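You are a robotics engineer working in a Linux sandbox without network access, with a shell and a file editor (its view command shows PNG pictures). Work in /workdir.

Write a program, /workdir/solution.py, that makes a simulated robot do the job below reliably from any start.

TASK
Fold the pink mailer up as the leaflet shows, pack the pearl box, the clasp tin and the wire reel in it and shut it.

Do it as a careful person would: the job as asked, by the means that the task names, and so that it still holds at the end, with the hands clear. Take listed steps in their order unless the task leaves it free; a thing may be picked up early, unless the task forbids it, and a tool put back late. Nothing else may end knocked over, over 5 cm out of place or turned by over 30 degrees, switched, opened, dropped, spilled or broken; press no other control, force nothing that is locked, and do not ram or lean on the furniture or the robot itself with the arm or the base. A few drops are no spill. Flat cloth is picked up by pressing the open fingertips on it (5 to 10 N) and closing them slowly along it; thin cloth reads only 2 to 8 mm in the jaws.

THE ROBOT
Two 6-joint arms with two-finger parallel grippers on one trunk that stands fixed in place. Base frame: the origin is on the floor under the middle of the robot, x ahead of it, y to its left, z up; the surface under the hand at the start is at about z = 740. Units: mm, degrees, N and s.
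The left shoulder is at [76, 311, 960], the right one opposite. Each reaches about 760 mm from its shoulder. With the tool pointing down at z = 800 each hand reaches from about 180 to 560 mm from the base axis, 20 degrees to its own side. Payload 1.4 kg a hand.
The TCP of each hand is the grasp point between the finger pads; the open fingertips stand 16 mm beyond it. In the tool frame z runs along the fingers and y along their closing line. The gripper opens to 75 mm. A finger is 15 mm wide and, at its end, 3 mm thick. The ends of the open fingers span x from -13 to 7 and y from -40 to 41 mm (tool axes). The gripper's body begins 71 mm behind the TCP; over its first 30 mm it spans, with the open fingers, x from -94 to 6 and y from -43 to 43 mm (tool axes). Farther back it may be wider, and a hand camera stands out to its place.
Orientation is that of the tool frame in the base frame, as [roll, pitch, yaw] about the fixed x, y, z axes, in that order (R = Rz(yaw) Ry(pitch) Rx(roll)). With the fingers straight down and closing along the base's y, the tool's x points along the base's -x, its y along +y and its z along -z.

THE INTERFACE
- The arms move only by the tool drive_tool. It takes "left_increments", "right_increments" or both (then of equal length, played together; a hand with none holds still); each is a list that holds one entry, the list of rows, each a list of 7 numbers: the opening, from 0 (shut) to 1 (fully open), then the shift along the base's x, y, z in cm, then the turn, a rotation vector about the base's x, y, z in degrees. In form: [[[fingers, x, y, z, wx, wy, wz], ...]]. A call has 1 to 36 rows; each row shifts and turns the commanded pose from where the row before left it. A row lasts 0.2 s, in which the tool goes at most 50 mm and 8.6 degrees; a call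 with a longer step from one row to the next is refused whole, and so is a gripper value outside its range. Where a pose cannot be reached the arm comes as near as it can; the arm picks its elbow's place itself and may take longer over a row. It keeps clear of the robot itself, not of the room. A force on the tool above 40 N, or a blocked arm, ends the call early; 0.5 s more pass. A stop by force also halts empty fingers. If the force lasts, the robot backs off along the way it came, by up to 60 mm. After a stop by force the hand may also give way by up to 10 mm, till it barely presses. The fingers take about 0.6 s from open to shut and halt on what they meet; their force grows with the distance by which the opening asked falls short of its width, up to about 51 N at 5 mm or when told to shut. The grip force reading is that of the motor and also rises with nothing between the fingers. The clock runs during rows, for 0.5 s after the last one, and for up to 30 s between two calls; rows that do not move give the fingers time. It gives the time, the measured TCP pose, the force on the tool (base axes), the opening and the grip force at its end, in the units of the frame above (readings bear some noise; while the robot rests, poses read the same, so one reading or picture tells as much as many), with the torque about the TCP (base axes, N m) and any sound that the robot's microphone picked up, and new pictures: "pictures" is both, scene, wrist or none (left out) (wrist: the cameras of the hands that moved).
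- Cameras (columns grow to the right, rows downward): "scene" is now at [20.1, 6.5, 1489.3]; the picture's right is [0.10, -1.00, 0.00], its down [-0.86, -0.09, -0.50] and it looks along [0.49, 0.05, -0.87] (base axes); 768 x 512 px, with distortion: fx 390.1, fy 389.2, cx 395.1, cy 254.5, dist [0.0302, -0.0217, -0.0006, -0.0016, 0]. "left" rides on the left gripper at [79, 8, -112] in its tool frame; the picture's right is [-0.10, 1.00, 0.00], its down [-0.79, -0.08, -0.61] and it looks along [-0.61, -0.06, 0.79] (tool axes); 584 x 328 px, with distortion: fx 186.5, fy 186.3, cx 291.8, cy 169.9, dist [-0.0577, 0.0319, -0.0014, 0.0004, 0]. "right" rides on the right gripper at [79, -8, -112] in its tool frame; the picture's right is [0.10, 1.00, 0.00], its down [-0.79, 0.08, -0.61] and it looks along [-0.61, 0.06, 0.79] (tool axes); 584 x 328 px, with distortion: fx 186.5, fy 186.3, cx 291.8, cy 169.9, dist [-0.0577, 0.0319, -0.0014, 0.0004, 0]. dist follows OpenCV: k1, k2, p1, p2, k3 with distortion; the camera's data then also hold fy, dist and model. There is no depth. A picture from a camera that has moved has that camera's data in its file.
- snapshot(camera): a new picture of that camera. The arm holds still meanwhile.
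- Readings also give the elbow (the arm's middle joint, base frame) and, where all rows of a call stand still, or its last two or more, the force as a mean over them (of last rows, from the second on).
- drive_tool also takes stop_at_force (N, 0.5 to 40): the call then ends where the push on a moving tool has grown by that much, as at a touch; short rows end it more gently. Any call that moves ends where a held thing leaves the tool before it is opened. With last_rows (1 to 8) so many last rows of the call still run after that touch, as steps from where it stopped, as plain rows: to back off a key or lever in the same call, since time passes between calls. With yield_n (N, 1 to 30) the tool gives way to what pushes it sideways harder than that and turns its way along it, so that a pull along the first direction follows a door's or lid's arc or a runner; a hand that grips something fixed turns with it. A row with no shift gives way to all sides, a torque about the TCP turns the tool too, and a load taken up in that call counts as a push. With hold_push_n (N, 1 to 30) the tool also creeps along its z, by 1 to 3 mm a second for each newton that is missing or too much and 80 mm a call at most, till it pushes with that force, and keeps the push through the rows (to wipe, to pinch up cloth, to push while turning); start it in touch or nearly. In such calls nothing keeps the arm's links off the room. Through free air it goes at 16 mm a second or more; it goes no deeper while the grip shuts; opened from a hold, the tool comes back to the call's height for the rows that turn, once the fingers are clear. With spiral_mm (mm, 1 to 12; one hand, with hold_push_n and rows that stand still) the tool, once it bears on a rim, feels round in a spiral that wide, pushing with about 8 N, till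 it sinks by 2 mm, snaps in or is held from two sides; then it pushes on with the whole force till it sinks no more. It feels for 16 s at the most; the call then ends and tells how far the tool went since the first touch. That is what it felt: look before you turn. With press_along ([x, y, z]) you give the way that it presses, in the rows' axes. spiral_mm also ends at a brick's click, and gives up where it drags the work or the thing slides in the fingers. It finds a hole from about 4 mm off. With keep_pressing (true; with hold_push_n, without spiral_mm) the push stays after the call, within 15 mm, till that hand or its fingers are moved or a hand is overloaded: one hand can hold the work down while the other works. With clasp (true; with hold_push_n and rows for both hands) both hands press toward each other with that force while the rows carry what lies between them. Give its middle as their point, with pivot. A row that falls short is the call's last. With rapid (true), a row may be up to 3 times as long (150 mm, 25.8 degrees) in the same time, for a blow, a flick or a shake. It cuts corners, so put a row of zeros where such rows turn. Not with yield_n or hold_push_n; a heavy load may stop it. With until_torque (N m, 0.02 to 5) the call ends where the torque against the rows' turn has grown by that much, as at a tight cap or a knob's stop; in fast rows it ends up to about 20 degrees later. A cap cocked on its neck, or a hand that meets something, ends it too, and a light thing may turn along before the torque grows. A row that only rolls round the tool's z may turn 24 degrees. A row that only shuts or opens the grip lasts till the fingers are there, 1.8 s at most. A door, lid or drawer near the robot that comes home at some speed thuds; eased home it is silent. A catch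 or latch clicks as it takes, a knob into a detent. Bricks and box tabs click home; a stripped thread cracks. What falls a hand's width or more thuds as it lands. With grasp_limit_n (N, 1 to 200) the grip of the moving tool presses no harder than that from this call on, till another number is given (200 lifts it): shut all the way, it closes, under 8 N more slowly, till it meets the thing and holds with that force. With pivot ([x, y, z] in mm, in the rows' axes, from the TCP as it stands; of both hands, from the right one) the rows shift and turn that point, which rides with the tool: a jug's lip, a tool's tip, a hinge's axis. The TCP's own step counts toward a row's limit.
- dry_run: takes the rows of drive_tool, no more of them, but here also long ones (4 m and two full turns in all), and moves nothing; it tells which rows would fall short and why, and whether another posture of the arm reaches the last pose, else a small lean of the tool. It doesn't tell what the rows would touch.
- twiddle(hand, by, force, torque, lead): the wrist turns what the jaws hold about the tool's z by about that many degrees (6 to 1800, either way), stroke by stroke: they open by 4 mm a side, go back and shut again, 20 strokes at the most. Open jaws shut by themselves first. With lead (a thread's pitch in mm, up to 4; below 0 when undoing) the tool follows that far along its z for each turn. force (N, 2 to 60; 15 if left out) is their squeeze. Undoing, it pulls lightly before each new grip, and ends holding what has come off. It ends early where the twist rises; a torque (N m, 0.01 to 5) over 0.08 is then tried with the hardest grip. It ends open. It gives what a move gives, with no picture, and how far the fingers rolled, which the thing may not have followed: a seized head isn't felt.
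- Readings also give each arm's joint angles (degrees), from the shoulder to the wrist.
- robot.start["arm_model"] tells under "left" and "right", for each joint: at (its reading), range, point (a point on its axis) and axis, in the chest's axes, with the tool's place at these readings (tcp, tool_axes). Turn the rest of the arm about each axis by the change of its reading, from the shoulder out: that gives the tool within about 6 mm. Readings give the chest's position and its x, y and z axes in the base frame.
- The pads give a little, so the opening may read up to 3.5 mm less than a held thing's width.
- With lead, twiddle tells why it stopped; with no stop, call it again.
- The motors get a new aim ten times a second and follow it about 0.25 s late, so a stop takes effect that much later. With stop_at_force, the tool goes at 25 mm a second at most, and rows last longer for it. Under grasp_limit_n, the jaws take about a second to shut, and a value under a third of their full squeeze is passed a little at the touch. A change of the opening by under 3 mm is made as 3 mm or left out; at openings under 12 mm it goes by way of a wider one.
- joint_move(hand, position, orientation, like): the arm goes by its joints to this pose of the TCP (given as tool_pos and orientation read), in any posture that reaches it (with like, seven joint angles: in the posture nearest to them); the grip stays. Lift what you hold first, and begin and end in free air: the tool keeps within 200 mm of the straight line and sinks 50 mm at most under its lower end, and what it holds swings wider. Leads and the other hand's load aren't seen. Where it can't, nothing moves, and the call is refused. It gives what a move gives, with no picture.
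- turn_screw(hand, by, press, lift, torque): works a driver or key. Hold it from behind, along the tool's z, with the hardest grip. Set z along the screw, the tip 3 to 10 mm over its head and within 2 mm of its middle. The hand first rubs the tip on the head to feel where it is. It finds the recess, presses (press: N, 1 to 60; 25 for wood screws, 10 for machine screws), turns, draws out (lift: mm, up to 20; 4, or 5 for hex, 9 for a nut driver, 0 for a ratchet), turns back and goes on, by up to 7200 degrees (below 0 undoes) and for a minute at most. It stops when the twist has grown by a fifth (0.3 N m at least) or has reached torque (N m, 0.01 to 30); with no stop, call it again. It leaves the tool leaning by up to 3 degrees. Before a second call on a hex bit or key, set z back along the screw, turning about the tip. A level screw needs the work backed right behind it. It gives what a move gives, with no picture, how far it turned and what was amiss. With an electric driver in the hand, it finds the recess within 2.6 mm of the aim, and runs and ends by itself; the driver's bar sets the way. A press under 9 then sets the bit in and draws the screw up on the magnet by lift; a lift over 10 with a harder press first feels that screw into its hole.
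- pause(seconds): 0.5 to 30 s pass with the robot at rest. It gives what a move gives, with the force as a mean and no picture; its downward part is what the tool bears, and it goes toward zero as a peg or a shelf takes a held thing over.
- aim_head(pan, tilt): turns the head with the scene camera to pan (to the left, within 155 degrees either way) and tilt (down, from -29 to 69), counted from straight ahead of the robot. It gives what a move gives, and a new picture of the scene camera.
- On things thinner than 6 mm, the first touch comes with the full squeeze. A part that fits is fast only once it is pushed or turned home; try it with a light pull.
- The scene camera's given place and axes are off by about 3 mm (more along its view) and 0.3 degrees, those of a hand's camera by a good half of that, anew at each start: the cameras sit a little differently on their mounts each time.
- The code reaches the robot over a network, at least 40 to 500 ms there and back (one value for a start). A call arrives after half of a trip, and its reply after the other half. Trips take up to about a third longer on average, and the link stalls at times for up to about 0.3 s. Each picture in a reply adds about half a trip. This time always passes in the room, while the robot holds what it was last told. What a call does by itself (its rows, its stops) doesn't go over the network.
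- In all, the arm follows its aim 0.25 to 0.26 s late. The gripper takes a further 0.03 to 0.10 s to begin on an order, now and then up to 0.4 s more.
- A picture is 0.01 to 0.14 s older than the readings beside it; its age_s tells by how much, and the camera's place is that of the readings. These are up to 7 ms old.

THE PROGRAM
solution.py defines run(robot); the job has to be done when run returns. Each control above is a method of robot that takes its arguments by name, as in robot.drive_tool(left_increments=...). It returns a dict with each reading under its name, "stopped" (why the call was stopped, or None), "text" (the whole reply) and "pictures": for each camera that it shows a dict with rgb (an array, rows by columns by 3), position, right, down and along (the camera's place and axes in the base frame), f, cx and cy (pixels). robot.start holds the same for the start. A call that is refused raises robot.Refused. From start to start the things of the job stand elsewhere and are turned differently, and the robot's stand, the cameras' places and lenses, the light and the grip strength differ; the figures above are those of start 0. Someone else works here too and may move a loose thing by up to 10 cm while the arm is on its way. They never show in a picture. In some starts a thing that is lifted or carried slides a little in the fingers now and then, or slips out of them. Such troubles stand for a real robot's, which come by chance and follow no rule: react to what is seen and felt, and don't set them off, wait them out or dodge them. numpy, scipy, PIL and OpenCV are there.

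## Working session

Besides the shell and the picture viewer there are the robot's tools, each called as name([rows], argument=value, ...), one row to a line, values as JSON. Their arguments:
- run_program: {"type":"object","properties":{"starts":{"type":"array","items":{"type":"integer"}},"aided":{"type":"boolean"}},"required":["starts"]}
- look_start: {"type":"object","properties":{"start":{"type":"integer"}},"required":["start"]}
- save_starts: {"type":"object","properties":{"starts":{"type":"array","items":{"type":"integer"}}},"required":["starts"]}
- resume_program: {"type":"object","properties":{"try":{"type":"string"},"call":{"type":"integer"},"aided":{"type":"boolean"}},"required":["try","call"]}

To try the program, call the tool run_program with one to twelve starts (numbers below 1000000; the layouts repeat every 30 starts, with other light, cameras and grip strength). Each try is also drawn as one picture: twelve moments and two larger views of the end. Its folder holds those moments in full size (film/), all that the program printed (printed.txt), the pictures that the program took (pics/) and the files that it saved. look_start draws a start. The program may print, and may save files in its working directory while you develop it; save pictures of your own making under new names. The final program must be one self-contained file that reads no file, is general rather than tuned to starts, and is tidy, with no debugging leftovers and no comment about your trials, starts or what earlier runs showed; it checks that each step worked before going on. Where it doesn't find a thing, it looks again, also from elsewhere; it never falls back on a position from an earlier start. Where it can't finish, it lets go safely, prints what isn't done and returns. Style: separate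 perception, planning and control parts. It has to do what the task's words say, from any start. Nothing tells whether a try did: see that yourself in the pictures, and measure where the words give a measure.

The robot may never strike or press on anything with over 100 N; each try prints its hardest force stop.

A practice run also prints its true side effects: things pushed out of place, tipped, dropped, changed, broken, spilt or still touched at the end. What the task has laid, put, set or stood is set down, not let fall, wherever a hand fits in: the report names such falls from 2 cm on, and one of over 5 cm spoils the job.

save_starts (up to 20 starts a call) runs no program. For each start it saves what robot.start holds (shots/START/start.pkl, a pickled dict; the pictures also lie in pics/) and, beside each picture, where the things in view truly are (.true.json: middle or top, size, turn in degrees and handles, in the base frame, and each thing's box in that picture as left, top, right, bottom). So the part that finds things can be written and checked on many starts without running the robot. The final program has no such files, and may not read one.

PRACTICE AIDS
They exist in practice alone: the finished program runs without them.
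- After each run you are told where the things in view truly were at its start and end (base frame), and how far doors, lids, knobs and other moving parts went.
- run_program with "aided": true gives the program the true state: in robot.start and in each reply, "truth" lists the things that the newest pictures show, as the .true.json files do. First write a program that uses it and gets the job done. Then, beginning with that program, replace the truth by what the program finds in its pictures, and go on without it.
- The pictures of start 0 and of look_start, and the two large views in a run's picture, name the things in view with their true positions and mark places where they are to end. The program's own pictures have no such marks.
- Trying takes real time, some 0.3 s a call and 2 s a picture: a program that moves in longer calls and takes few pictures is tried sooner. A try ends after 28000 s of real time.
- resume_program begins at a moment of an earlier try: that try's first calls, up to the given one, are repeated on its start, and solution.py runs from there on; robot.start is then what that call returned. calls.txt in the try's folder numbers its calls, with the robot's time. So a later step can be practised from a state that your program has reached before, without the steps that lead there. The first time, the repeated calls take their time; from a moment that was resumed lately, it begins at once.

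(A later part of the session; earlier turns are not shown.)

```bash
cd /workdir && ls && md5sum dev/solution_v155.py solution.py && cat dev/build.sh && wc -l src/*.py
```

```text
__pycache__
dev
dev_081
geo0.py
ortho0.py
pics
runs
shots
solution.py
src
src_v0
src_v150
src_v154
start0
1907c75dce5b746e4bd90f2e73f21ca7  dev/solution_v155.py
223d81c077b8869e816e49ceb83bf5ea  solution.py
# usage: build.sh [final | dev [RUN_START STEP]]
cd /workdir
cat src/a_geom.py src/b_arm.py src/c_mailer.py src/d_perception.py src/d2_calibration.py src/d3_eyes.py src/e_planning.py src/f_control.py src/g_job.py > /tmp/final.py
if [ "$1" = final ]; then cp /tmp/final.py solution.py; else
python3 - "$@" <<'P'
import sys,pickle,glob,os
a=sys.argv[1:]; st=None
if len(a)>2:
    L=pickle.load(open(glob.glob(f'/workdir/runs/{a[1]}/log.pkl')[0],'rb')); n,st=L['states'][int(a[2])]; print('resume try',a[1],'call',n)
at=None
if 'AT' in os.environ:
    import base64,zlib
    e=[e for e in L['log'] if e['n']==int(os.environ['AT'])][0]; at=base64.b64encode(zlib.compress(pickle.dumps({k:e[k] for k in('n','aim','goal','mailer','frame','items','ang')}))).decode(); print('  but at call',e['n'])
open('/workdir/solution.py','w').write(open('/tmp/final.py').read()+f"\nAT={at!r}\nSTATE={st!r}\nUNTIL={os.environ.get('UNTIL','99')}\nTRACE={os.environ.get('TRACE','()')}\n"+open('/workdir/dev/wrap.py').read()+(open(os.environ['EXP']).read() if 'EXP' in os.environ else ''))
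P
fi
python3 -m py_compile solution.py; wc -l /tmp/final.py
   113 src/a_geom.py
   126 src/b_arm.py
   119 src/c_mailer.py
    85 src/d2_calibration.py
    81 src/d3_eyes.py
   334 src/d_perception.py
   613 src/e_planning.py
   271 src/f_control.py
   655 src/g_job.py
  2397 total
```

```bash
cd /workdir && cat src/g_job.py
```

```text
# ======================================================================================
# The job
# ======================================================================================

class Job:
    """The steps of the job. Each is checked with the cameras and repeated if it has not worked."""

    def __init__(self, robot):
        self.robot = robot
        self.motion = Motion(robot)
        self.hands = Hands(self.motion)
        self.eyes = Eyes(robot, self.motion.hands)
        self.packers = {}

    def steps(self):
        return [("finding the mailer and the three things", self.survey),
                ("clearing the space for the blank", self.clear_space),
                ("laying the blank square", self.lay_square),
                ("lifting the flaps off the table", self.lift_flaps),
                ("folding the back wall up", self.fold_back_wall),
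                ("folding the front wall up", self.fold_front_wall),
                ("folding the four ears in", self.fold_ears),
                ("rolling and locking the left side wall", lambda: self.lock_side(LEFT)),
                ("rolling and locking the right side wall", lambda: self.lock_side(RIGHT)),
                ("packing the three things", self.pack),
                ("shutting the lid", self.shut)]

    # ---- Looking and checking -------------------------------------------------------

    @property
    def mailer(self):
        return self.eyes.mailer

    @property
    def angles(self):
        return self.eyes.mailer.angles

    def look(self, expected=None, cameras=SIDES):
        self.eyes.look(expected, cameras)
        self.hands.frame = self.mailer.frame

    def confirm(self):
        """With a hand about to touch the mailer: makes sure that it has not been moved meanwhile."""
        if self.eyes.mailer_has_moved():
            raise Setback("the mailer has been moved")

    def attempt(self, action, expected, cameras=SIDES):
        """Tries an action, and looks at the creases that it should have changed."""
        try:
            action()
        except Setback:
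            self.hands.withdraw()
        self.look(expected, cameras)

    def work(self, action, expected, done, trouble, well=lambda: True, cameras=SIDES, tries=3):
        """Repeats an action till it is well done."""
        for _ in range(tries):
            self.attempt(action, expected, cameras)
            if done() and well():
                return
        if not done():
            raise Failure(trouble)

    def unchanged(self, *creases):
        return {name: self.angles[name] for name in creases}

    def survey(self):
        self.eyes.turn_head()
        for place in (clear_of_table, gate, clear_of_table):
            self.hands.rest(place)
            if self.eyes.survey():
                break
        else:
            raise Failure("the flat mailer is not to be seen")
        self.calibrate(FIRST_VIEWS)
        self.find(self.eyes.items)

    def calibrate(self, views):
        """Shows the blank to the hand cameras from several sides, to learn how the arms truly stand."""
        for _ in range(3):
            sightings = []
            for view in views:
                with suppress(Setback):
                    self.motion.travel({side: viewpoint(side, view) for side in SIDES}, rest=2, pictures="wrist")
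                    sightings += [self.eyes.mailer_sight(side, self.motion.reply) for side in SIDES]
            self.hands.rest(clear_of_table)
            before = self.mailer.frame
            self.look()
            if apart(before, self.mailer.frame) < 3:
                self.eyes.calibrate([self.eyes.mailer_sight(Eyes.SCENE)] + sightings)
                self.hands.frame = self.mailer.frame
                return
        raise Failure("the blank does not lie still")

    def find(self, items):
        """Looks for the items with one camera after another, and from other places, till all are seen."""
        for place, pan in ((clear_of_table, 0), (gate, 0), (clear_of_table, 25), (gate, -25)):
            self.hands.rest(place)
            if pan:
                self.eyes.turn_head(pan)
            for camera in (Eyes.SCENE,) + SIDES:
                items = items and self.eyes.spot(camera, items)
            if pan:
                self.eyes.turn_head()
            if not items:
                return
        raise Failure("not to be seen: " + ", ".join(item.name for item in items))

    # ---- Moving the items -----------------------------------------------------------

    def pick(self, side, item, planner):
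        """Takes an item off the table, after one more look at it from just above."""
        grasp = planner(self.motion[side].model, item)
        if grasp is None:
            raise Setback("the item is out of reach")
        goal = Goal(grasp.pose, OPEN_GAP)
        self.motion.travel({side: goal.shifted(z=70)})
        for _ in range(3):
            before = item.pose.p
            unseen = self.eyes.spot(side, [item]) and self.eyes.spot(Eyes.SCENE, [item])
            if unseen or np.linalg.norm(item.pose.p - before) > 30:
                raise Setback("the item has been moved")
            goal = goal.shifted(*item.pose.p - before)
            if np.linalg.norm(item.pose.p - before) < 10:
                break
            self.motion.move({side: [goal.shifted(z=70)]})
        self.motion.move({side: [goal.shifted(z=22)]})
        self.motion.land(side, goal)
        self.motion.set_gap({side: 0}, limit=30)
        self.motion.move({side: [goal.opened(0).shifted(z=45)]})
        self.check_grip(side, item)

    def holds(self, side, item):
        return abs(self.motion[side].gap - item.width + 2) < 6

    def check_grip(self, side, item):
        if not self.holds(side, item):
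            raise Setback("the item is not in the jaws")

    def set_down(self, side, item, spot):
        """Sets the held item on the table, pointing away from the arm's foot."""
        hand = self.motion[side]
        heading = heading_from(hand.model, spot)
        elevation = np.degrees(np.arcsin(-hand.goal.pose.R[2, 2]))
        goal = Goal(around_item(spot, pointing(heading, elevation), TABLE_Z))
        self.motion.travel({side: goal.shifted(z=45)})
        self.check_grip(side, item)
        self.motion.move({side: [goal.shifted(z=16)]})
        self.motion.land(side, goal.shifted(z=1))
        self.motion.set_gap({side: OPEN_GAP})
        self.motion.move({side: [goal.opened(OPEN_GAP).shifted(z=70)]})
        item.pose = on_table(*spot[:2], heading)

    def break_off(self, side, item):
        """After a setback with an item: puts it back if it is still held, and looks for it."""
        with suppress(Setback):
            self.motion.move({side: [Goal(self.motion[side].tip, self.motion[side].goal.gap).shifted(z=50)]})
            if self.holds(side, item):
                self.set_down(side, item, item.pose.p)
        self.find([item])

    def park(self, item, area):
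        """Sees to it that an item lies outside the area, and so that it can be taken for packing."""
        side = self.packers[item.name]
        model, others = self.motion[side].model, [other for other in self.eyes.items if other is not item]
        for _ in range(6):
            grasp = plan_packing_grasp(model, item)
            if room_from(area, item.pose.p) > 35 and grasp and grasp.cost < 25:
                return
            spot = plan_parking(model, item, others, area, self.eyes.table)
            if spot is None:
                break
            try:
                self.pick(side, item, plan_grasp)
                self.set_down(side, item, spot)
                self.find([item])
            except Setback:
                self.break_off(side, item)
        raise Failure(f"the {item.name} cannot be moved out of the way")

    def clear_space(self):
        self.packers = packing_hands(self.eyes.items)
        for item in self.eyes.items:
            self.park(item, working_area(self.mailer, self.eyes.table))

    def is_packed(self, item):
        x, y, _ = self.mailer.frame.inverse().apply(item.pose.p)
        return abs(x) < HALF_WIDTH - 15 and abs(y) < HALF_DEPTH - 10

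    def put_in(self, side, item):
        way = packing_way(side, item)
        self.hands.travel({side: way[0]})
        self.check_grip(side, item)
        self.confirm()
        self.hands.move(side, way[1:-1], speed=90)
        self.motion.land(side, way[-1].seen_from(self.mailer.frame))
        self.check_grip(side, item)
        gap = self.motion[side].gap + 9
        self.motion.set_gap({side: gap})
        item.pose = on_table(*self.mailer.frame.apply(way[-1].pose.p)[:2], yaw_of(self.mailer.frame) + 90)
        self.hands.move(side, [goal.opened(gap) for goal in way[-3:0:-1]])
        self.hands.rest(gate)
        self.eyes.spot(Eyes.SCENE, [item])

    def pack(self):
        for item in self.eyes.items:
            side = self.packers[item.name]
            for _ in range(6):
                if self.is_packed(item):
                    break
                try:
                    if plan_packing_grasp(self.motion[side].model, item) is None:
                        self.park(item, working_area(self.mailer, self.eyes.table))
                    self.pick(side, item, plan_packing_grasp)
                    self.put_in(side, item)
                except Setback:
                    self.break_off(side, item)
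                    self.hands.rest(gate)
                    self.look()
            if not self.is_packed(item):
                raise Failure(f"the {item.name} is not in the box")

    # ---- Moving the mailer ----------------------------------------------------------

    def slide(self, place, tolerance=12):
        """Drags the mailer by two flat panels till it lies at the place."""
        models = {side: self.motion[side].model for side in SIDES}
        for _ in range(12):
            target = short_of_leaflet(self.mailer, place, self.eyes.table)
            if apart(self.mailer.frame, target) < tolerance:
                return
            tracks = plan_slide(models, self.mailer, target, self.eyes.table)
            if tracks is None:
                break
            try:
                self.drag(tracks)
            except Setback:
                self.hands.withdraw()
            self.hands.rest(clear_of_table)
            self.look()
        raise Failure("the mailer cannot be slid into place")

    def drag(self, tracks):
        starts = {side: Goal(poses[0]) for side, poses in tracks.items()}
        self.motion.travel({side: start.shifted(z=70) for side, start in starts.items()})
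        self.confirm()
        self.motion.move({side: [start.shifted(z=6)] for side, start in starts.items()})
        self.motion.settle(*SIDES, tolerance=2)
        self.motion.move({side: dragging(poses) for side, poses in tracks.items()}, speed=70, keep_trim=True)
        ends = {side: Goal(Pose(self.motion[side].tip.p, start.pose.R)) for side, start in starts.items()}
        self.motion.move({side: [end.pushing(-5 * EZ), end.shifted(z=5), end.shifted(z=70)]
                          for side, end in ends.items()}, speed=80)

    def bring_to(self, place, tolerance=16):
        """Brings the mailer back to a place, by its front wall if that stands."""
        if self.angles["front wall"] < 70:
            self.slide(place, tolerance)
        elif apart(self.mailer.frame, place) > tolerance:
            self.take_front_wall(LEFT if self.mailer.frame.p[1] > place.p[1] else RIGHT, place)
            self.hands.let_go()
            self.hands.rest(gate)
            self.look()

    def lay_square(self):
        self.slide(square_place(self.eyes.table))
        self.calibrate(CLOSE_VIEWS)

    def hold_down(self, hold):
        self.hands.travel({hold.side: hold.way[0]})
        self.confirm()
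        self.hands.press_down(hold)

    def finish(self, side):
        """Takes the working hand away, and then the holding one."""
        self.hands.rest(gate, [side])
        self.hands.let_go()
        self.hands.rest(gate)

    # ---- Folding --------------------------------------------------------------------

    def lift_flaps(self):
        self.lift_flap(FRONT_PINCH, square_place(self.eyes.table), 18, 18)
        for pinch in HEM_PINCHES:
            self.lift_flap(pinch, square_place(self.eyes.table), 30)

    def lift_flap(self, pinch, place, tolerance, enough=16):
        def action():
            self.slide(place, tolerance)
            self.pinch_up(pinch)

        self.work(action, {pinch.name: enough + 2},
                  lambda: self.angles[pinch.name] > 12, f"the {pinch.name} stays flat",
                  lambda: self.angles[pinch.name] > enough, cameras=[pinch.side], tries=8)

    def pinch_up(self, pinch):
        side, hand = pinch.side, self.motion[pinch.side]
        self.hands.rest(clear_of_table, [OTHER[side]])
        self.hands.travel({side: pinch.start().shifted(z=60)})
        self.confirm()
        landed = self.seat_pinch(pinch)
        width = hand.gap + 2
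        with suppress(Setback):
            self.hands.move(side, [pinch.swung(landed, angle, width) for angle in pinch.SWING],
                            keep_trim=True, speed=32, rest=13)
        self.hands.move(side, pinch.release(landed, width, min(FULL_GAP, hand.gap + 12)), keep_trim=True, speed=80)

    def seat_pinch(self, pinch):
        """Shuts the jaws on the flap's edge; their gap shows if the inner one is behind the crease."""
        side, hand = pinch.side, self.motion[pinch.side]
        length = pinch.panel.length * cos(self.angles[pinch.name])
        inward = 0.7 * (pinch.panel.length - length)
        for tries_left in (2, 1, 0):
            start = pinch.start(inward)
            self.hands.move(side, [start.shifted(z=10)])
            self.motion.settle(side)
            self.hands.bear_on(side, pinch.landed(start))
            landed = self.hands.tip(side)
            shut = pinch.swung(landed, 0, pinch.span, share=0.8)
            self.hands.move(side, [replace(shut, gap=gap) for gap in np.linspace(pinch.gap, shut.gap, 9)],
                            keep_trim=True, rest=3, grasp_limit_n=pinch.SQUEEZE)
            behind = hand.gap + 1.5 - length
            if not (-4 < behind < 2.5 and tries_left):
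                return landed
            self.hands.move(side, [Goal(landed, pinch.gap)], keep_trim=True, rest=3)
            inward += min(4, pinch.BEHIND - behind)

    def fold_back_wall(self):
        self.work(self.lift_back_wall, {"back wall": 52, "lid": 3, "right lid wing": 0},
                  lambda: self.angles["back wall"] > 38, "the back wall does not rise", tries=5)
        expected = {"back wall": 86, "lid": 0, "left back ear": -9, "right back ear": -9}
        expected.update(self.unchanged("right lid wing", "front wall"))
        tops = iter((151, 154, 157))
        self.work(lambda: self.tip_back_wall(next(tops)), expected,
                  lambda: self.angles["back wall"] > 76, "the back wall does not stay up",
< truncated lines 335-380 >
...front_wall, {"front wall": 42, **self.unchanged("back wall", "lid")},
                  lambda: self.angles["front wall"] > 30, "the front wall does not rise", tries=4)
        expected = {"front wall": 86, "left front ear": -14, "right front ear": -14}
        self.work(self.tip_front_wall, {**expected, **self.unchanged("back wall", "lid")},
                  lambda: self.angles["front wall"] > 72, "the front wall does not stay up",
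                  lambda: self.angles["front wall"] > 84)

    def lift_front_wall(self, top=72):
        """Raises the front wall by its edge, far enough for a fingertip to get under it."""
        self.bring_to(WORK_PLACE)
        self.hold_down(FRONT_HOLD)
        rest = self.angles["front wall"]
        start = on_front_edge(max(12, rest - 3), rest).shifted(y=-18)
        self.hands.approach(RIGHT, [start.shifted(z=70), start], 1.5)
        for angle in np.linspace(rest, top, 6):
            self.hands.push([on_front_edge(angle, rest)], speed=50, keep_trim=True)
            along_wall = self.hands.frame.R @ vec(0, -cos(angle), sin(angle))
            self.motion.settle(RIGHT, tolerance=3, tries=2, ignore=along_wall)
        self.motion.wait(3)
        end = on_front_edge(top - 20, rest)
        self.hands.push([end, end.shifted(0, -22, -4), end.shifted(20, -25, 60)], speed=80)
        self.finish(RIGHT)

    def tip_front_wall(self, top=151):
        """Bends the front wall far inward, from where it springs back upright."""
        self.bring_to(WORK_PLACE)
        self.hold_down(FRONT_HOLD)
        rest = self.angles["front wall"]
        arc = [under_front_wall(angle, rest) for angle in np.linspace(rest, top, 10)]
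        start = arc[0].shifted(y=-26)
        self.hands.approach(RIGHT, [start.shifted(30, 5, 75), start.shifted(z=25), start])
        self.hands.push(arc, speed=60)
        self.motion.settle(RIGHT)
        self.motion.wait(6)
        end = under_front_wall(80, 90)
        self.hands.push([under_front_wall(angle, 88) for angle in (135, 120, 105, 90)]
                        + [end.shifted(y=-15), end.shifted(40, -15, 60)], speed=80)
        self.finish(RIGHT)

    def open_ears(self, side):
        return [end for end in (BACK, FRONT) if self.angles[f"{side} {end} ear"] < 72]

    def fold_ears(self):
        for side in SIDES:
            expected = {f"{side} {end} ear": 86 for end in (BACK, FRONT)}
            expected.update(self.unchanged("back wall", "front wall", "lid"))
            self.work(lambda: self.turn_ears_in(side), expected,
                      lambda: not self.open_ears(side), f"the {side} ears do not stay in")

    def turn_ears_in(self, side, top=152):
        self.bring_to(EAR_PLACE, 14)
        self.hold_down(SIDE_HOLDS[OTHER[side]])
        for end in (BACK, FRONT) if BACK in self.open_ears(side) else (FRONT,):
            wall = self.angles[end + " wall"]
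            done = behind_ear(side, end, wall, 70, 90)
            self.hands.approach(side, way_behind_ear(side, end, wall, min(0, self.angles[f"{side} {end} ear"])))
            self.hands.push([behind_ear(side, end, wall, angle) for angle in (0, 20, 45, 70, 90, 110, 130, 140, top)],
                            speed=60)
            self.motion.settle(side, ignore=EZ)
            self.motion.wait(4)
            self.hands.push([behind_ear(side, end, wall, angle, 90) for angle in (130, 110, 90)]
                            + [done, done.shifted(SIGN[side] * 70, -20, 50)], speed=80)
        self.finish(side)

    def side_stands(self, side):
        outer, top, inner = (self.angles[f"{side} {name}"] for name in HEM)
        return outer > 80 and outer + top + inner > 215

    def lock_side(self, side):
        hem = {name: angle for name, angle in locked_side(side).items() if "ear" not in name}
        expected = {**hem, "back wall": 90, "front wall": 90, **self.unchanged("lid", side + " lid wing")}
        self.motion.clicks = 0
        for _ in range(4):
            self.attempt(lambda: self.roll_side(side), expected)
            if self.side_stands(side) and self.motion.clicks < TABS:
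                self.attempt(lambda: self.press_side(side), expected)
            if self.side_stands(side) and self.motion.clicks >= TABS:
                self.eyes.mailer = self.mailer.folded(locked_side(side))
                return
        raise Failure(f"the {side} side wall does not lock")

    def roll_side(self, side):
        self.bring_to(WORK_PLACE)
        self.hold_down(SIDE_HOLDS[OTHER[side]])
        outer, top, inner = (self.angles[f"{side} {name}"] for name in HEM)
        if outer < 70 and not self.side_stands(OTHER[side]):
            for end in (BACK, FRONT):
                self.right_wall(side, end)
        if self.angles[side + " lid wing"] > 8:
            self.flatten_wing(side)
        way, goals = plan_roll(side, outer, top + inner)
        self.hands.approach(side, way, 1.2)
        self.hands.move(side, goals[:1], speed=40, keep_trim=True)
        self.hands.push(goals, speed=50)
        self.motion.settle(side)
        self.motion.wait(3)
        self.snap_tabs(side)
        free = rolled(side, 30 if self.motion.clicks >= TABS else 60)
        self.hands.move(side, [free], rest=3, keep_trim=True)
        self.hands.move(side, [free.backed(75), free.backed(75).shifted(SIGN[side] * 30, 0, 25)])
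        self.finish(side)

    def snap_tabs(self, side):
        """Pinches the wall flat, then drags its inner half down with a light grip till the tabs click."""
        shut = rolled(side, 0)
        for grip in (8, 12, 6):
            self.hands.move(side, [shut.opened(gap) for gap in (26, 21, 16, 0)],
                            speed=40, keep_trim=True, rest=5, grasp_limit_n=200)
            if self.motion[side].gap < 4 * CARD and self.motion.clicks < TABS:
                self.motion.set_gap({side: 0}, limit=grip)
                self.hands.move(side, [shut.pushing(24 * vec(0, sin(20), -cos(20)))], speed=40, keep_trim=True, rest=4)
                self.hands.move(side, [shut], speed=80, keep_trim=True)
            self.motion.set_gap({side: 30}, limit=200)
            if self.motion.clicks >= TABS:
                return
            self.motion.settle(side, tolerance=2)

    def press_side(self, side):
        """Pushes down on a wall that stands with its tabs at their slots."""
        top = on_wall_top(side)
        way = [top.shifted(SIGN[side] * 60, -15, 40), top.shifted(z=8)]
        self.hands.approach(side, way, 1.2)
        self.hands.bear_on(side, on_wall_top(side, 10))
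        self.motion.wait(1)
        self.hands.move(side, [top], speed=60, keep_trim=True)
        self.hands.move(side, way[::-1])
        self.hands.rest(gate)

    def right_wall(self, side, end):
        """Nudges a wall almost upright, so that its ear lies where the side wall will close over it."""
        s, start, done = SIGN[side], righting(side, end, 60), righting(side, end, 74)
        clear, top = {BACK: ((s * 65, -15, 10), 86), FRONT: ((s * 20, -10, 60), 88)}[end]
        self.hands.approach(side, [start.shifted(*clear), start], 3)
        self.hands.push([righting(side, end, angle) for angle in (70, top - 6)], speed=50)
        self.motion.settle(side)
        self.hands.move(side, [righting(side, end, top)], speed=20, keep_trim=True)
        self.motion.settle(side)
        self.hands.push([done, done.shifted(*clear)])
        self.hands.rest(gate, [side])

    def flatten_wing(self, side):
        """Bends a wing back out of the way of the hand that rolls the side wall."""
        self.hands.travel({side: before_wing(side, 45).backed(50)})
        self.hands.move(side, [before_wing(side, angle) for angle in (45, 15, -18)], speed=60)
        self.motion.settle(side, tolerance=2)
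        self.motion.wait(2)
        self.hands.move(side, [before_wing(side, 20), before_wing(side, 20).backed(70)])

    # ---- Shutting -------------------------------------------------------------------

    def shut(self):
        wings = [side + " lid wing" for side in SIDES]
        self.look(self.unchanged("lid", "tuck", *wings))
        self.work(self.curl_tuck, {"lid": -3, "tuck": 47},
                  lambda: self.angles["tuck"] > 34, "the tuck stays straight")
        self.work(self.lower_wings_in, {"lid": 36, "tuck": 62, **dict.fromkeys(wings, 87)},
                  lambda: lid_lean(self.mailer) > 26 and min(self.angles[name] for name in wings) > 62,
                  "the lid's wings do not stay inside")
        self.work(self.tuck_in, {"lid": 63, "tuck": 105},
                  lambda: lid_lean(self.mailer) > 52 and self.angles["tuck"] > 85, "the tuck does not go in")
        self.work(self.press_lid, {"lid": 90, "tuck": 88},
                  lambda: lid_lean(self.mailer) > 85, "the lid does not stay shut")
        self.hands.rest(clear_of_table)

    def take_front_wall(self, side, place):
        """Takes the box by its front wall, slides it to the place and holds it there."""
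        open_grip = front_wall_grip(side, 36)
        self.hands.travel({side: open_grip.backed(70)})
        self.confirm()
        self.hands.move(side, [open_grip])
        self.motion.settle(side)
        self.motion.set_gap({side: 0}, limit=200)
        hold = Hold(side, front_wall_grip(side).pushing(-9 * EZ), [open_grip.backed(70), open_grip])
        self.hands.hold = hold
        self.carried_to(place)
        self.hands.move(side, [front_wall_grip(side)], speed=60)
        self.motion.settle(side)
        self.hands.move(side, [hold.goal], keep_trim=True)
        self.look()

    def carried_to(self, place):
        """Notes that the box goes to a place, and with it what it holds."""
        shift = place @ self.mailer.frame.inverse()
        for item in filter(self.is_packed, self.eyes.items):
            item.pose = shift @ item.pose
        self.eyes.mailer, self.hands.frame = self.mailer.placed(place), place

    def curl_tuck(self, top=106, lean=-25):
        """Gives the tuck a set, with the lid leaning back so that it keeps none itself."""
        self.take_front_wall(LEFT, CURLING_PLACE)
        self.hands.approach(RIGHT, way_onto_tuck(lid_lean(self.mailer), self.angles["tuck"]), 1.2)
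        self.motion.set_gap({RIGHT: 0}, limit=200)
        shares = np.linspace(0, 1, 8)[1:]
        self.hands.push([curling(lean * share, top * share, loaded=True) for share in shares], speed=70)
        self.motion.settle(RIGHT, tolerance=2)
        self.motion.wait(3)
        stages = ((0.8 * lean, 0.8 * top), (-10, 66), (5, 56), (12, 50), (4, 41), (3, 44))
        way_back = [curling(*stage) for stage in stages]
        self.hands.push(way_back + [way_back[-1].opened(30), way_back[-1].opened(30).backed(85)], speed=70)
        self.finish(RIGHT)

    def lower_wings_in(self, low=37):
        """Both hands fold the wings in and lower the lid by them; then one hand takes it on down."""
        self.bring_to(CURLING_PLACE, 25)
        lean, wings = lid_lean(self.mailer), {side: max(3, self.angles[side + " lid wing"]) for side in SIDES}
        starts = {side: wing_grip(side, wings[side], lean, 48) for side in SIDES}
        self.hands.travel({side: start.backed(42) for side, start in starts.items()})
        self.confirm()
        self.hands.move_both({side: [start] for side, start in starts.items()}, speed=80)
        self.motion.settle(*SIDES, tolerance=1.5)
        self.take_wings(*SIDES)
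        self.motion.move({side: folding_wing(side, wings[side], lean, self.mailer.frame) for side in SIDES}, speed=70)
        self.carried_to(WORK_PLACE)
        self.motion.settle(*SIDES, tolerance=2, tries=1)
        self.hands.move_both({side: [wing_grip(side, WING_IN, angle, down=1.5) for angle in (20, 28, low)]
                              for side in SIDES}, speed=50, rest=2)
        self.hands.move(LEFT, [wing_grip(LEFT, WING_IN, low, down=2.5)], keep_trim=True)
        self.leave_wing(RIGHT, low)
        self.look({"lid": low - 4, **self.unchanged("tuck"), "left lid wing": 90, "right lid wing": 87}, [RIGHT])
        ridge = on_ridge(lid_lean(self.mailer))
        self.hands.approach(RIGHT, [ridge.shifted(70, -10, 30), ridge.shifted(z=22), ridge.shifted(z=8)], 1.2)
        self.hands.move(RIGHT, [ridge.pushing(-3 * EZ)], speed=30, keep_trim=True)
        self.leave_wing(LEFT, low)
        self.hands.move(RIGHT, [on_ridge(angle, 3) for angle in (42, 50, 58)], speed=30, keep_trim=True, rest=15)
        self.hands.move(RIGHT, [on_ridge(56), on_ridge(50).shifted(z=4), on_ridge(38).shifted(z=25)], speed=25)
        self.hands.rest(gate)

    def leave_wing(self, side, lean):
        slack = wing_grip(side, 90, lean)
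        self.hands.move(side, [slack, slack.opened(12)], rest=2)
        out = slack.opened(12).backed(28)
        self.hands.move(side, [out, out.shifted(SIGN[side] * 45, 0, 25)], speed=60)
        self.hands.rest(gate, [side])

    def tuck_in(self):
        lean, tuck = lid_lean(self.mailer), self.angles["tuck"]
        start, hold = astride_ridge(lean, tuck, wide=True), backstop()
        self.hands.travel({LEFT: hold.way[0], RIGHT: start.shifted(85, -10, 40)})
        self.confirm()
        self.hands.move_both({LEFT: hold.way[1:], RIGHT: [start.shifted(z=35), start.shifted(z=8)]})
        self.motion.settle(*SIDES)
        self.hands.hold = hold
        stages = curling_in(lean, tuck)
        for stage in stages:
            self.hands.push([stage], speed=30, keep_trim=True)
        self.motion.settle(RIGHT, tolerance=3, tries=2)
        self.look()
        if np.linalg.norm(self.hands.tip(RIGHT).p - stages[-1].pose.p) > 16:
            raise Setback("the box has slid from under the jaws")
        self.hands.push([astride_ridge(60, 120, 3.8, 1.2), astride_ridge(76, 113, 4.5)], speed=30, keep_trim=True)
        self.motion.settle(RIGHT, tolerance=2, tries=2)
        self.hands.push([off_tuck(80, 5.5)], speed=40, keep_trim=True, rest=12)
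        self.hands.move(RIGHT, [off_tuck(68), off_tuck(68).shifted(z=70)], speed=50)
        self.finish(RIGHT)

    def press_lid(self):
        start = on_lid(lid_lean(self.mailer))
        self.hands.approach(RIGHT, [start.shifted(60, -10, 45), start.shifted(z=35), start.shifted(z=8)])
        stages = ((max(lid_lean(self.mailer), 72), 2), (82, 3), (92, 6), (92, 12))
        self.hands.move(RIGHT, [on_lid(*stage) for stage in stages], speed=30, keep_trim=True, rest=20)
        self.hands.move(RIGHT, [on_lid(92), on_lid(90).shifted(z=50)], speed=30)
        self.hands.rest(gate)


def run(robot):
    job = Job(robot)
    steps = job.steps()
    for index, (_, step) in enumerate(steps):
        try:
            step()
        except (Failure, Setback, robot.Refused) as trouble:
            with suppress(robot.Refused):
                job.hands.withdraw()
            print(f"Stopped: {trouble}. Not done: " + "; ".join(name for name, _ in steps[index:]) + ".")
            return
    print("The mailer is folded, packed and shut.")
```

```bash
cd /workdir && sh dev/build.sh final && md5sum solution.py && cat src/f_control.py
```

```text
2397 /tmp/final.py
1907c75dce5b746e4bd90f2e73f21ca7  solution.py
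# ======================================================================================
# Control
# ======================================================================================

class Hand:
    """State of one arm: what it was last told and what it last read."""

    MOST_LAG, MOST_TWIST = 91.0, 17.3    # aimed farther off than this, an arm counts as blocked

    def __init__(self, side, reply):
        self.side = side
        self.model = ArmModel(side)
        self.read(reply)
        self.aim, self.trim = self.q.copy(), np.zeros(6)
        self.goal = Goal(self.tip, self.gap)

    def read(self, reply):
        orientation = Rotation.from_euler("xyz", reply[self.side + "_orientation"], degrees=True)
        self.tcp = Pose(vec(*reply[self.side + "_tool_pos"]), orientation.as_matrix())
        self.q = self.model.read_joints(self.tcp)
        self.gap = min(reply[self.side + "_finger_gap"], FULL_GAP)
        self.force = -vec(*reply[self.side + "_force"])
        self.torque = -1000 * vec(*reply[self.side + "_wrist_torque"])

    @property
    def tip(self):
        return self.model.tip(self.q - UNSEEN_FLEX * (self.aim - self.q))

    def forget_aim(self, loaded=False):
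        """After a stop the arm is aimed where it stands; after falling short, where its load shows."""
        slopes = self.model.jacobian(self.q, self.tcp.p)
        wind_up = (np.degrees(slopes[:3].T @ self.force) + slopes[3:].T @ self.torque) / JOINT_STIFFNESS
        self.aim, self.trim = self.q + wind_up * loaded, np.zeros(6)
        self.goal = Goal(self.tip, self.goal.gap)

    def strain(self, q, aim):
        """The lag of an arm at q behind an aim, as a share of what is allowed."""
        lag = self.model.read_tcp(q).inverse() @ self.model.read_tcp(aim)
        return max(np.linalg.norm(lag.p) / self.MOST_LAG, np.linalg.norm(turn_vector(lag.R)) / self.MOST_TWIST)

    def aim_for(self, goal, trim=0.0):
        """The joint aims at which the arm rests at the goal with the goal's force."""
        q = self.model.joints(goal.pose)
        lead = trim + (1 + UNSEEN_FLEX) * self.model.wind_up(q, goal.force, goal.pose.apply(goal.contact))
        return np.clip(q + lead / max(1.0, self.strain(q, q + lead)), JOINT_LOW + 2, JOINT_HIGH - 2)


class Motion:
    """Moves the two soft arms along goals for their true fingertips."""

    ROW_TIME, MAX_ROWS = 0.2, 36

    def __init__(self, robot):
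        self.robot = robot
        self.hands = {side: Hand(side, robot.start) for side in SIDES}
        self.reply, self.clicks = robot.start, 0

    def __getitem__(self, side):
        return self.hands[side]

    def _rows(self, hand, aims):
        """Rows of drive_tool that lead through these (joint aim, gap) pairs."""
        rows, before = [], hand.model.read_tcp(hand.aim)
        for q, gap in aims:
            after = hand.model.read_tcp(q)
            shift, spin = after.p - before.p, turn_vector(after.R @ before.R.T)
            parts = int(max(np.linalg.norm(shift) / 48, np.linalg.norm(spin) / 8.4)) + 1
            rows += [[float(v) for v in (gap / FULL_GAP, *shift / parts / 10, *spin / parts)]] * parts
            before = after
        return rows

    def _read(self):
        for hand in self.hands.values():
            hand.read(self.reply)
        self.clicks += (self.reply.get("heard") or "").count("click")

    def wait(self, seconds):
        self.reply = self.robot.pause(seconds=seconds)
        self._read()

    def _play(self, aims, rest=0, **options):
        rows = {side: self._rows(self[side], aims[side]) for side in aims}
        count = max(len(r) for r in rows.values()) + rest
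        for side, r in rows.items():
            r += [[r[-1][0]] + [0.0] * 6] * (count - len(r))
            self[side].aim = aims[side][-1][0]
        for first in range(0, count, self.MAX_ROWS):
            self.reply = self.robot.drive_tool(
                **{side + "_increments": [r[first:first + self.MAX_ROWS]] for side, r in rows.items()},
                **options)
            self._read()
            stopped = self.reply["stopped"]
            if stopped and "left the tool" in stopped:
                return self._go_on(aims, first + int(re.search(r"\d+", stopped)[0]), rest, **options)
            halted = [side for side in SIDES if stopped or side + " hand out of reach" in self.reply["text"]]
            for side in halted:
                self[side].forget_aim(loaded=not stopped)
            if halted:
                raise Setback(stopped or "a pose is out of reach")

    def _go_on(self, aims, done, rest, **options):
        """Card that springs away from the fingers stops the robot; this takes up the rest of the way."""
        remaining = {}
        for side, hand in self.hands.items():
            path = aims.get(side, [(hand.aim, hand.goal.gap)])
            remaining[side], hand.aim = path[min(done, len(path) - 1):], hand.q
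        self._play(remaining, rest, **options)

    def move(self, paths, speed=120.0, rest=0, keep_trim=False, **options):
        """Leads the hands along straight lines through lists of goals, in step with each other."""
        stages = {side: [] for side in paths}
        for index in range(max(len(goals) for goals in paths.values())):
            legs = {side: (self[side].goal, goals[min(index, len(goals) - 1)]) for side, goals in paths.items()}
            count = int(max(a.distance(b) for a, b in legs.values()) / (speed * self.ROW_TIME)) + 1
            for side, (a, b) in legs.items():
                stages[side] += [a.towards(b, (k + 1) / count) for k in range(count)]
                self[side].goal = b
        aims = {}
        for side, goals in stages.items():
            hand, old_trim = self[side], self[side].trim
            if not keep_trim:
                before = hand.aim_for(goals[-3]) if len(goals) > 2 else hand.aim - old_trim
                hand.trim = JOINT_FRICTION * np.tanh((hand.aim_for(goals[-1]) - before) / 0.5)
            trims = np.linspace(old_trim, hand.trim, len(goals) + 1)[1:]
            aims[side] = [(hand.aim_for(goal, trim), goal.gap) for goal, trim in zip(goals, trims)]
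        self._play(aims, rest, **options)

    def travel(self, goals, **options):
        """Takes the hands through free air to one goal each, joint by joint."""
        for _ in range(3):
            self._swing(goals, **options)
            astray = [side for side in goals if np.abs(self[side].aim - self[side].q).max() > 1.2]
            for side in astray:
                self[side].forget_aim()
            if not astray:
                return

    def _swing(self, goals, **options):
        ends = {side: self[side].aim_for(goal) for side, goal in goals.items()}
        count = int(max(np.linalg.norm((ends[side] - self[side].aim) * vec(1.4, 1.4, 1.3, 1.2, 1, 1))
                        for side in goals) / 7) + 2
        shares = np.linspace(0, 1, count + 1)[1:]
        shares = (shares + shares ** 2 * (3 - 2 * shares)) / 2
        aims = {}
        for side, goal in goals.items():
            hand, way = self[side], ends[side] - self[side].aim
            hand.goal, hand.trim = goal, JOINT_FRICTION * np.tanh(way / 0.5)
            aims[side] = [(hand.aim + s * (way + hand.trim), goal.gap) for s in shares]
        self._play(aims, **options)

    def settle(self, *sides, tolerance=1.2, tries=3, ignore=None):
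        """Trims the aims till the fingertips are at their goals, but for the direction `ignore`."""
        for _ in range(tries):
            aims = {}
            for side in sides:
                hand = self[side]
                tip, goal = hand.tip, hand.goal.pose
                miss, twist = goal.p - tip.p, turn_vector(goal.R @ tip.R.T)
                if ignore is not None:
                    miss = miss - ignore * (miss @ ignore)
                step = hand.model.joints(Pose(tip.p + miss, goal.R)) - hand.model.joints(tip)
                step /= max(1.0, np.abs(step).max() / 4)
                if (max(np.linalg.norm(miss), np.linalg.norm(twist)) > tolerance
                        and hand.strain(hand.q, hand.aim + step) < 1.06):
                    hand.trim = hand.trim + step
                    aims[side] = [(hand.aim + step / 2, hand.goal.gap), (hand.aim + step, hand.goal.gap)]
            if not aims:
                return
            self._play(aims)

    def land(self, side, goal):
        """Goes the last bit from where the hand truly is, making up for its sag."""
        hand = self[side]
        hand.goal = replace(hand.goal, pose=hand.tip)
        hand.trim = hand.aim - hand.aim_for(hand.goal)
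        self.move({side: [goal]}, speed=30, keep_trim=True)

    def set_gap(self, gaps, limit=None):
        """Opens or shuts the fingers where the hands stand, and waits for them."""
        for side, gap in gaps.items():
            self[side].goal = replace(self[side].goal, gap=gap)
        options = {} if limit is None else {"grasp_limit_n": limit}
        self._play({side: [(self[side].aim, gap)] for side, gap in gaps.items()}, rest=3, **options)


class Hands:
    """Both hands at work on the mailer, with goals given in its frame."""

    STUCK = 22.0

    def __init__(self, motion):
        self.motion, self.frame, self.hold = motion, WORK_PLACE, None

    def tip(self, side):
        return self.frame.inverse() @ self.motion[side].tip

    def move_both(self, paths, **options):
        self.motion.move({side: [goal.seen_from(self.frame) for goal in goals]
                          for side, goals in paths.items()}, **options)

    def move(self, side, goals, **options):
        self.move_both({side: goals}, **options)

    def travel(self, goals):
        self.motion.travel({side: goal.seen_from(self.frame) for side, goal in goals.items()})

    def approach(self, side, way, tolerance=2.0):
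        """Travels to the first goal of a way and follows the rest of it."""
        self.travel({side: way[0]})
        self.move(side, way[1:])
        self.motion.settle(side, tolerance=tolerance)

    def rest(self, place, sides=SIDES):
        """Takes to their resting places those hands that are not there yet."""
        goals = {side: place(side).opened(self.motion[side].goal.gap) for side in sides
                 if np.linalg.norm(self.motion[side].tip.p - place(side).pose.p) > 20}
        if goals:
            self.motion.travel(goals)

    def bear_on(self, side, goal):
        """Touches down gently before it presses with the goal's force."""
        self.move(side, [goal.pushing(2 * unit(goal.force))], speed=30, keep_trim=True)
        self.move(side, [goal], speed=70, keep_trim=True)

    def press_down(self, hold):
        """Lands the hand that hovers at the start of the hold's way."""
        self.move(hold.side, hold.way[1:])
        self.motion.settle(hold.side, tolerance=2)
        self.hold = hold
        self.bear_on(hold.side, hold.goal)

    def push(self, goals, **options):
        """Moves the free hand, with the holding one braced against its force, unless it sticks."""
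        holder, side = self.hold.side, OTHER[self.hold.side]
        for part in np.array_split(goals, (len(goals) + 2) // 3):
            self.move_both({side: part, holder: [bracing(self.hold, goal) for goal in part]}, **options)
            if np.linalg.norm(self.tip(side).p - part[-1].pose.p) > self.STUCK:
                raise Setback("the card does not give way")

    def push_harder(self, side, progress, enough, step=0.7, most=15):
        """Adds to a hand's force bit by bit, till the card has yielded enough or is about to."""
        hand, before = self.motion[side], progress(self.tip(side))
        for _ in np.arange(0, most, step):
            now = progress(self.tip(side))
            if now + 1.5 * (now - before) > enough:
                return
            harder, before = hand.goal.pushing(hand.goal.force + step * unit(hand.goal.force)), now
            self.motion.move({side: [harder]}, keep_trim=True, rest=5)

    def let_go(self):
        hold, self.hold = self.hold, None
        slack = Goal(Pose(self.tip(hold.side).p, hold.goal.pose.R))
        self.move(hold.side, [slack, slack.opened(hold.way[-1].gap)], speed=100, rest=2)
        self.move(hold.side, hold.way[::-1], speed=100)

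    def withdraw(self):
        """After a setback: eases off, draws the hands back the way that they point, and rests them."""
        holder = self.hold and self.hold.side
        for side in sorted(SIDES, key=lambda s: s == holder):
            hand = self.motion[side]
            slack = Goal(hand.tip, min(FULL_GAP, hand.gap + 14) * (hand.gap > 1))
            with suppress(Setback):
                if side == holder:
                    self.let_go()
                elif np.linalg.norm(slack.pose.p - self.frame.p) < 400:
                    self.motion.move({side: [slack]}, rest=2)
                    self.motion.move({side: [slack.backed(25).shifted(z=5), slack.backed(75).shifted(z=30)]})
            with suppress(Setback):
                self.rest(gate, [side])
```

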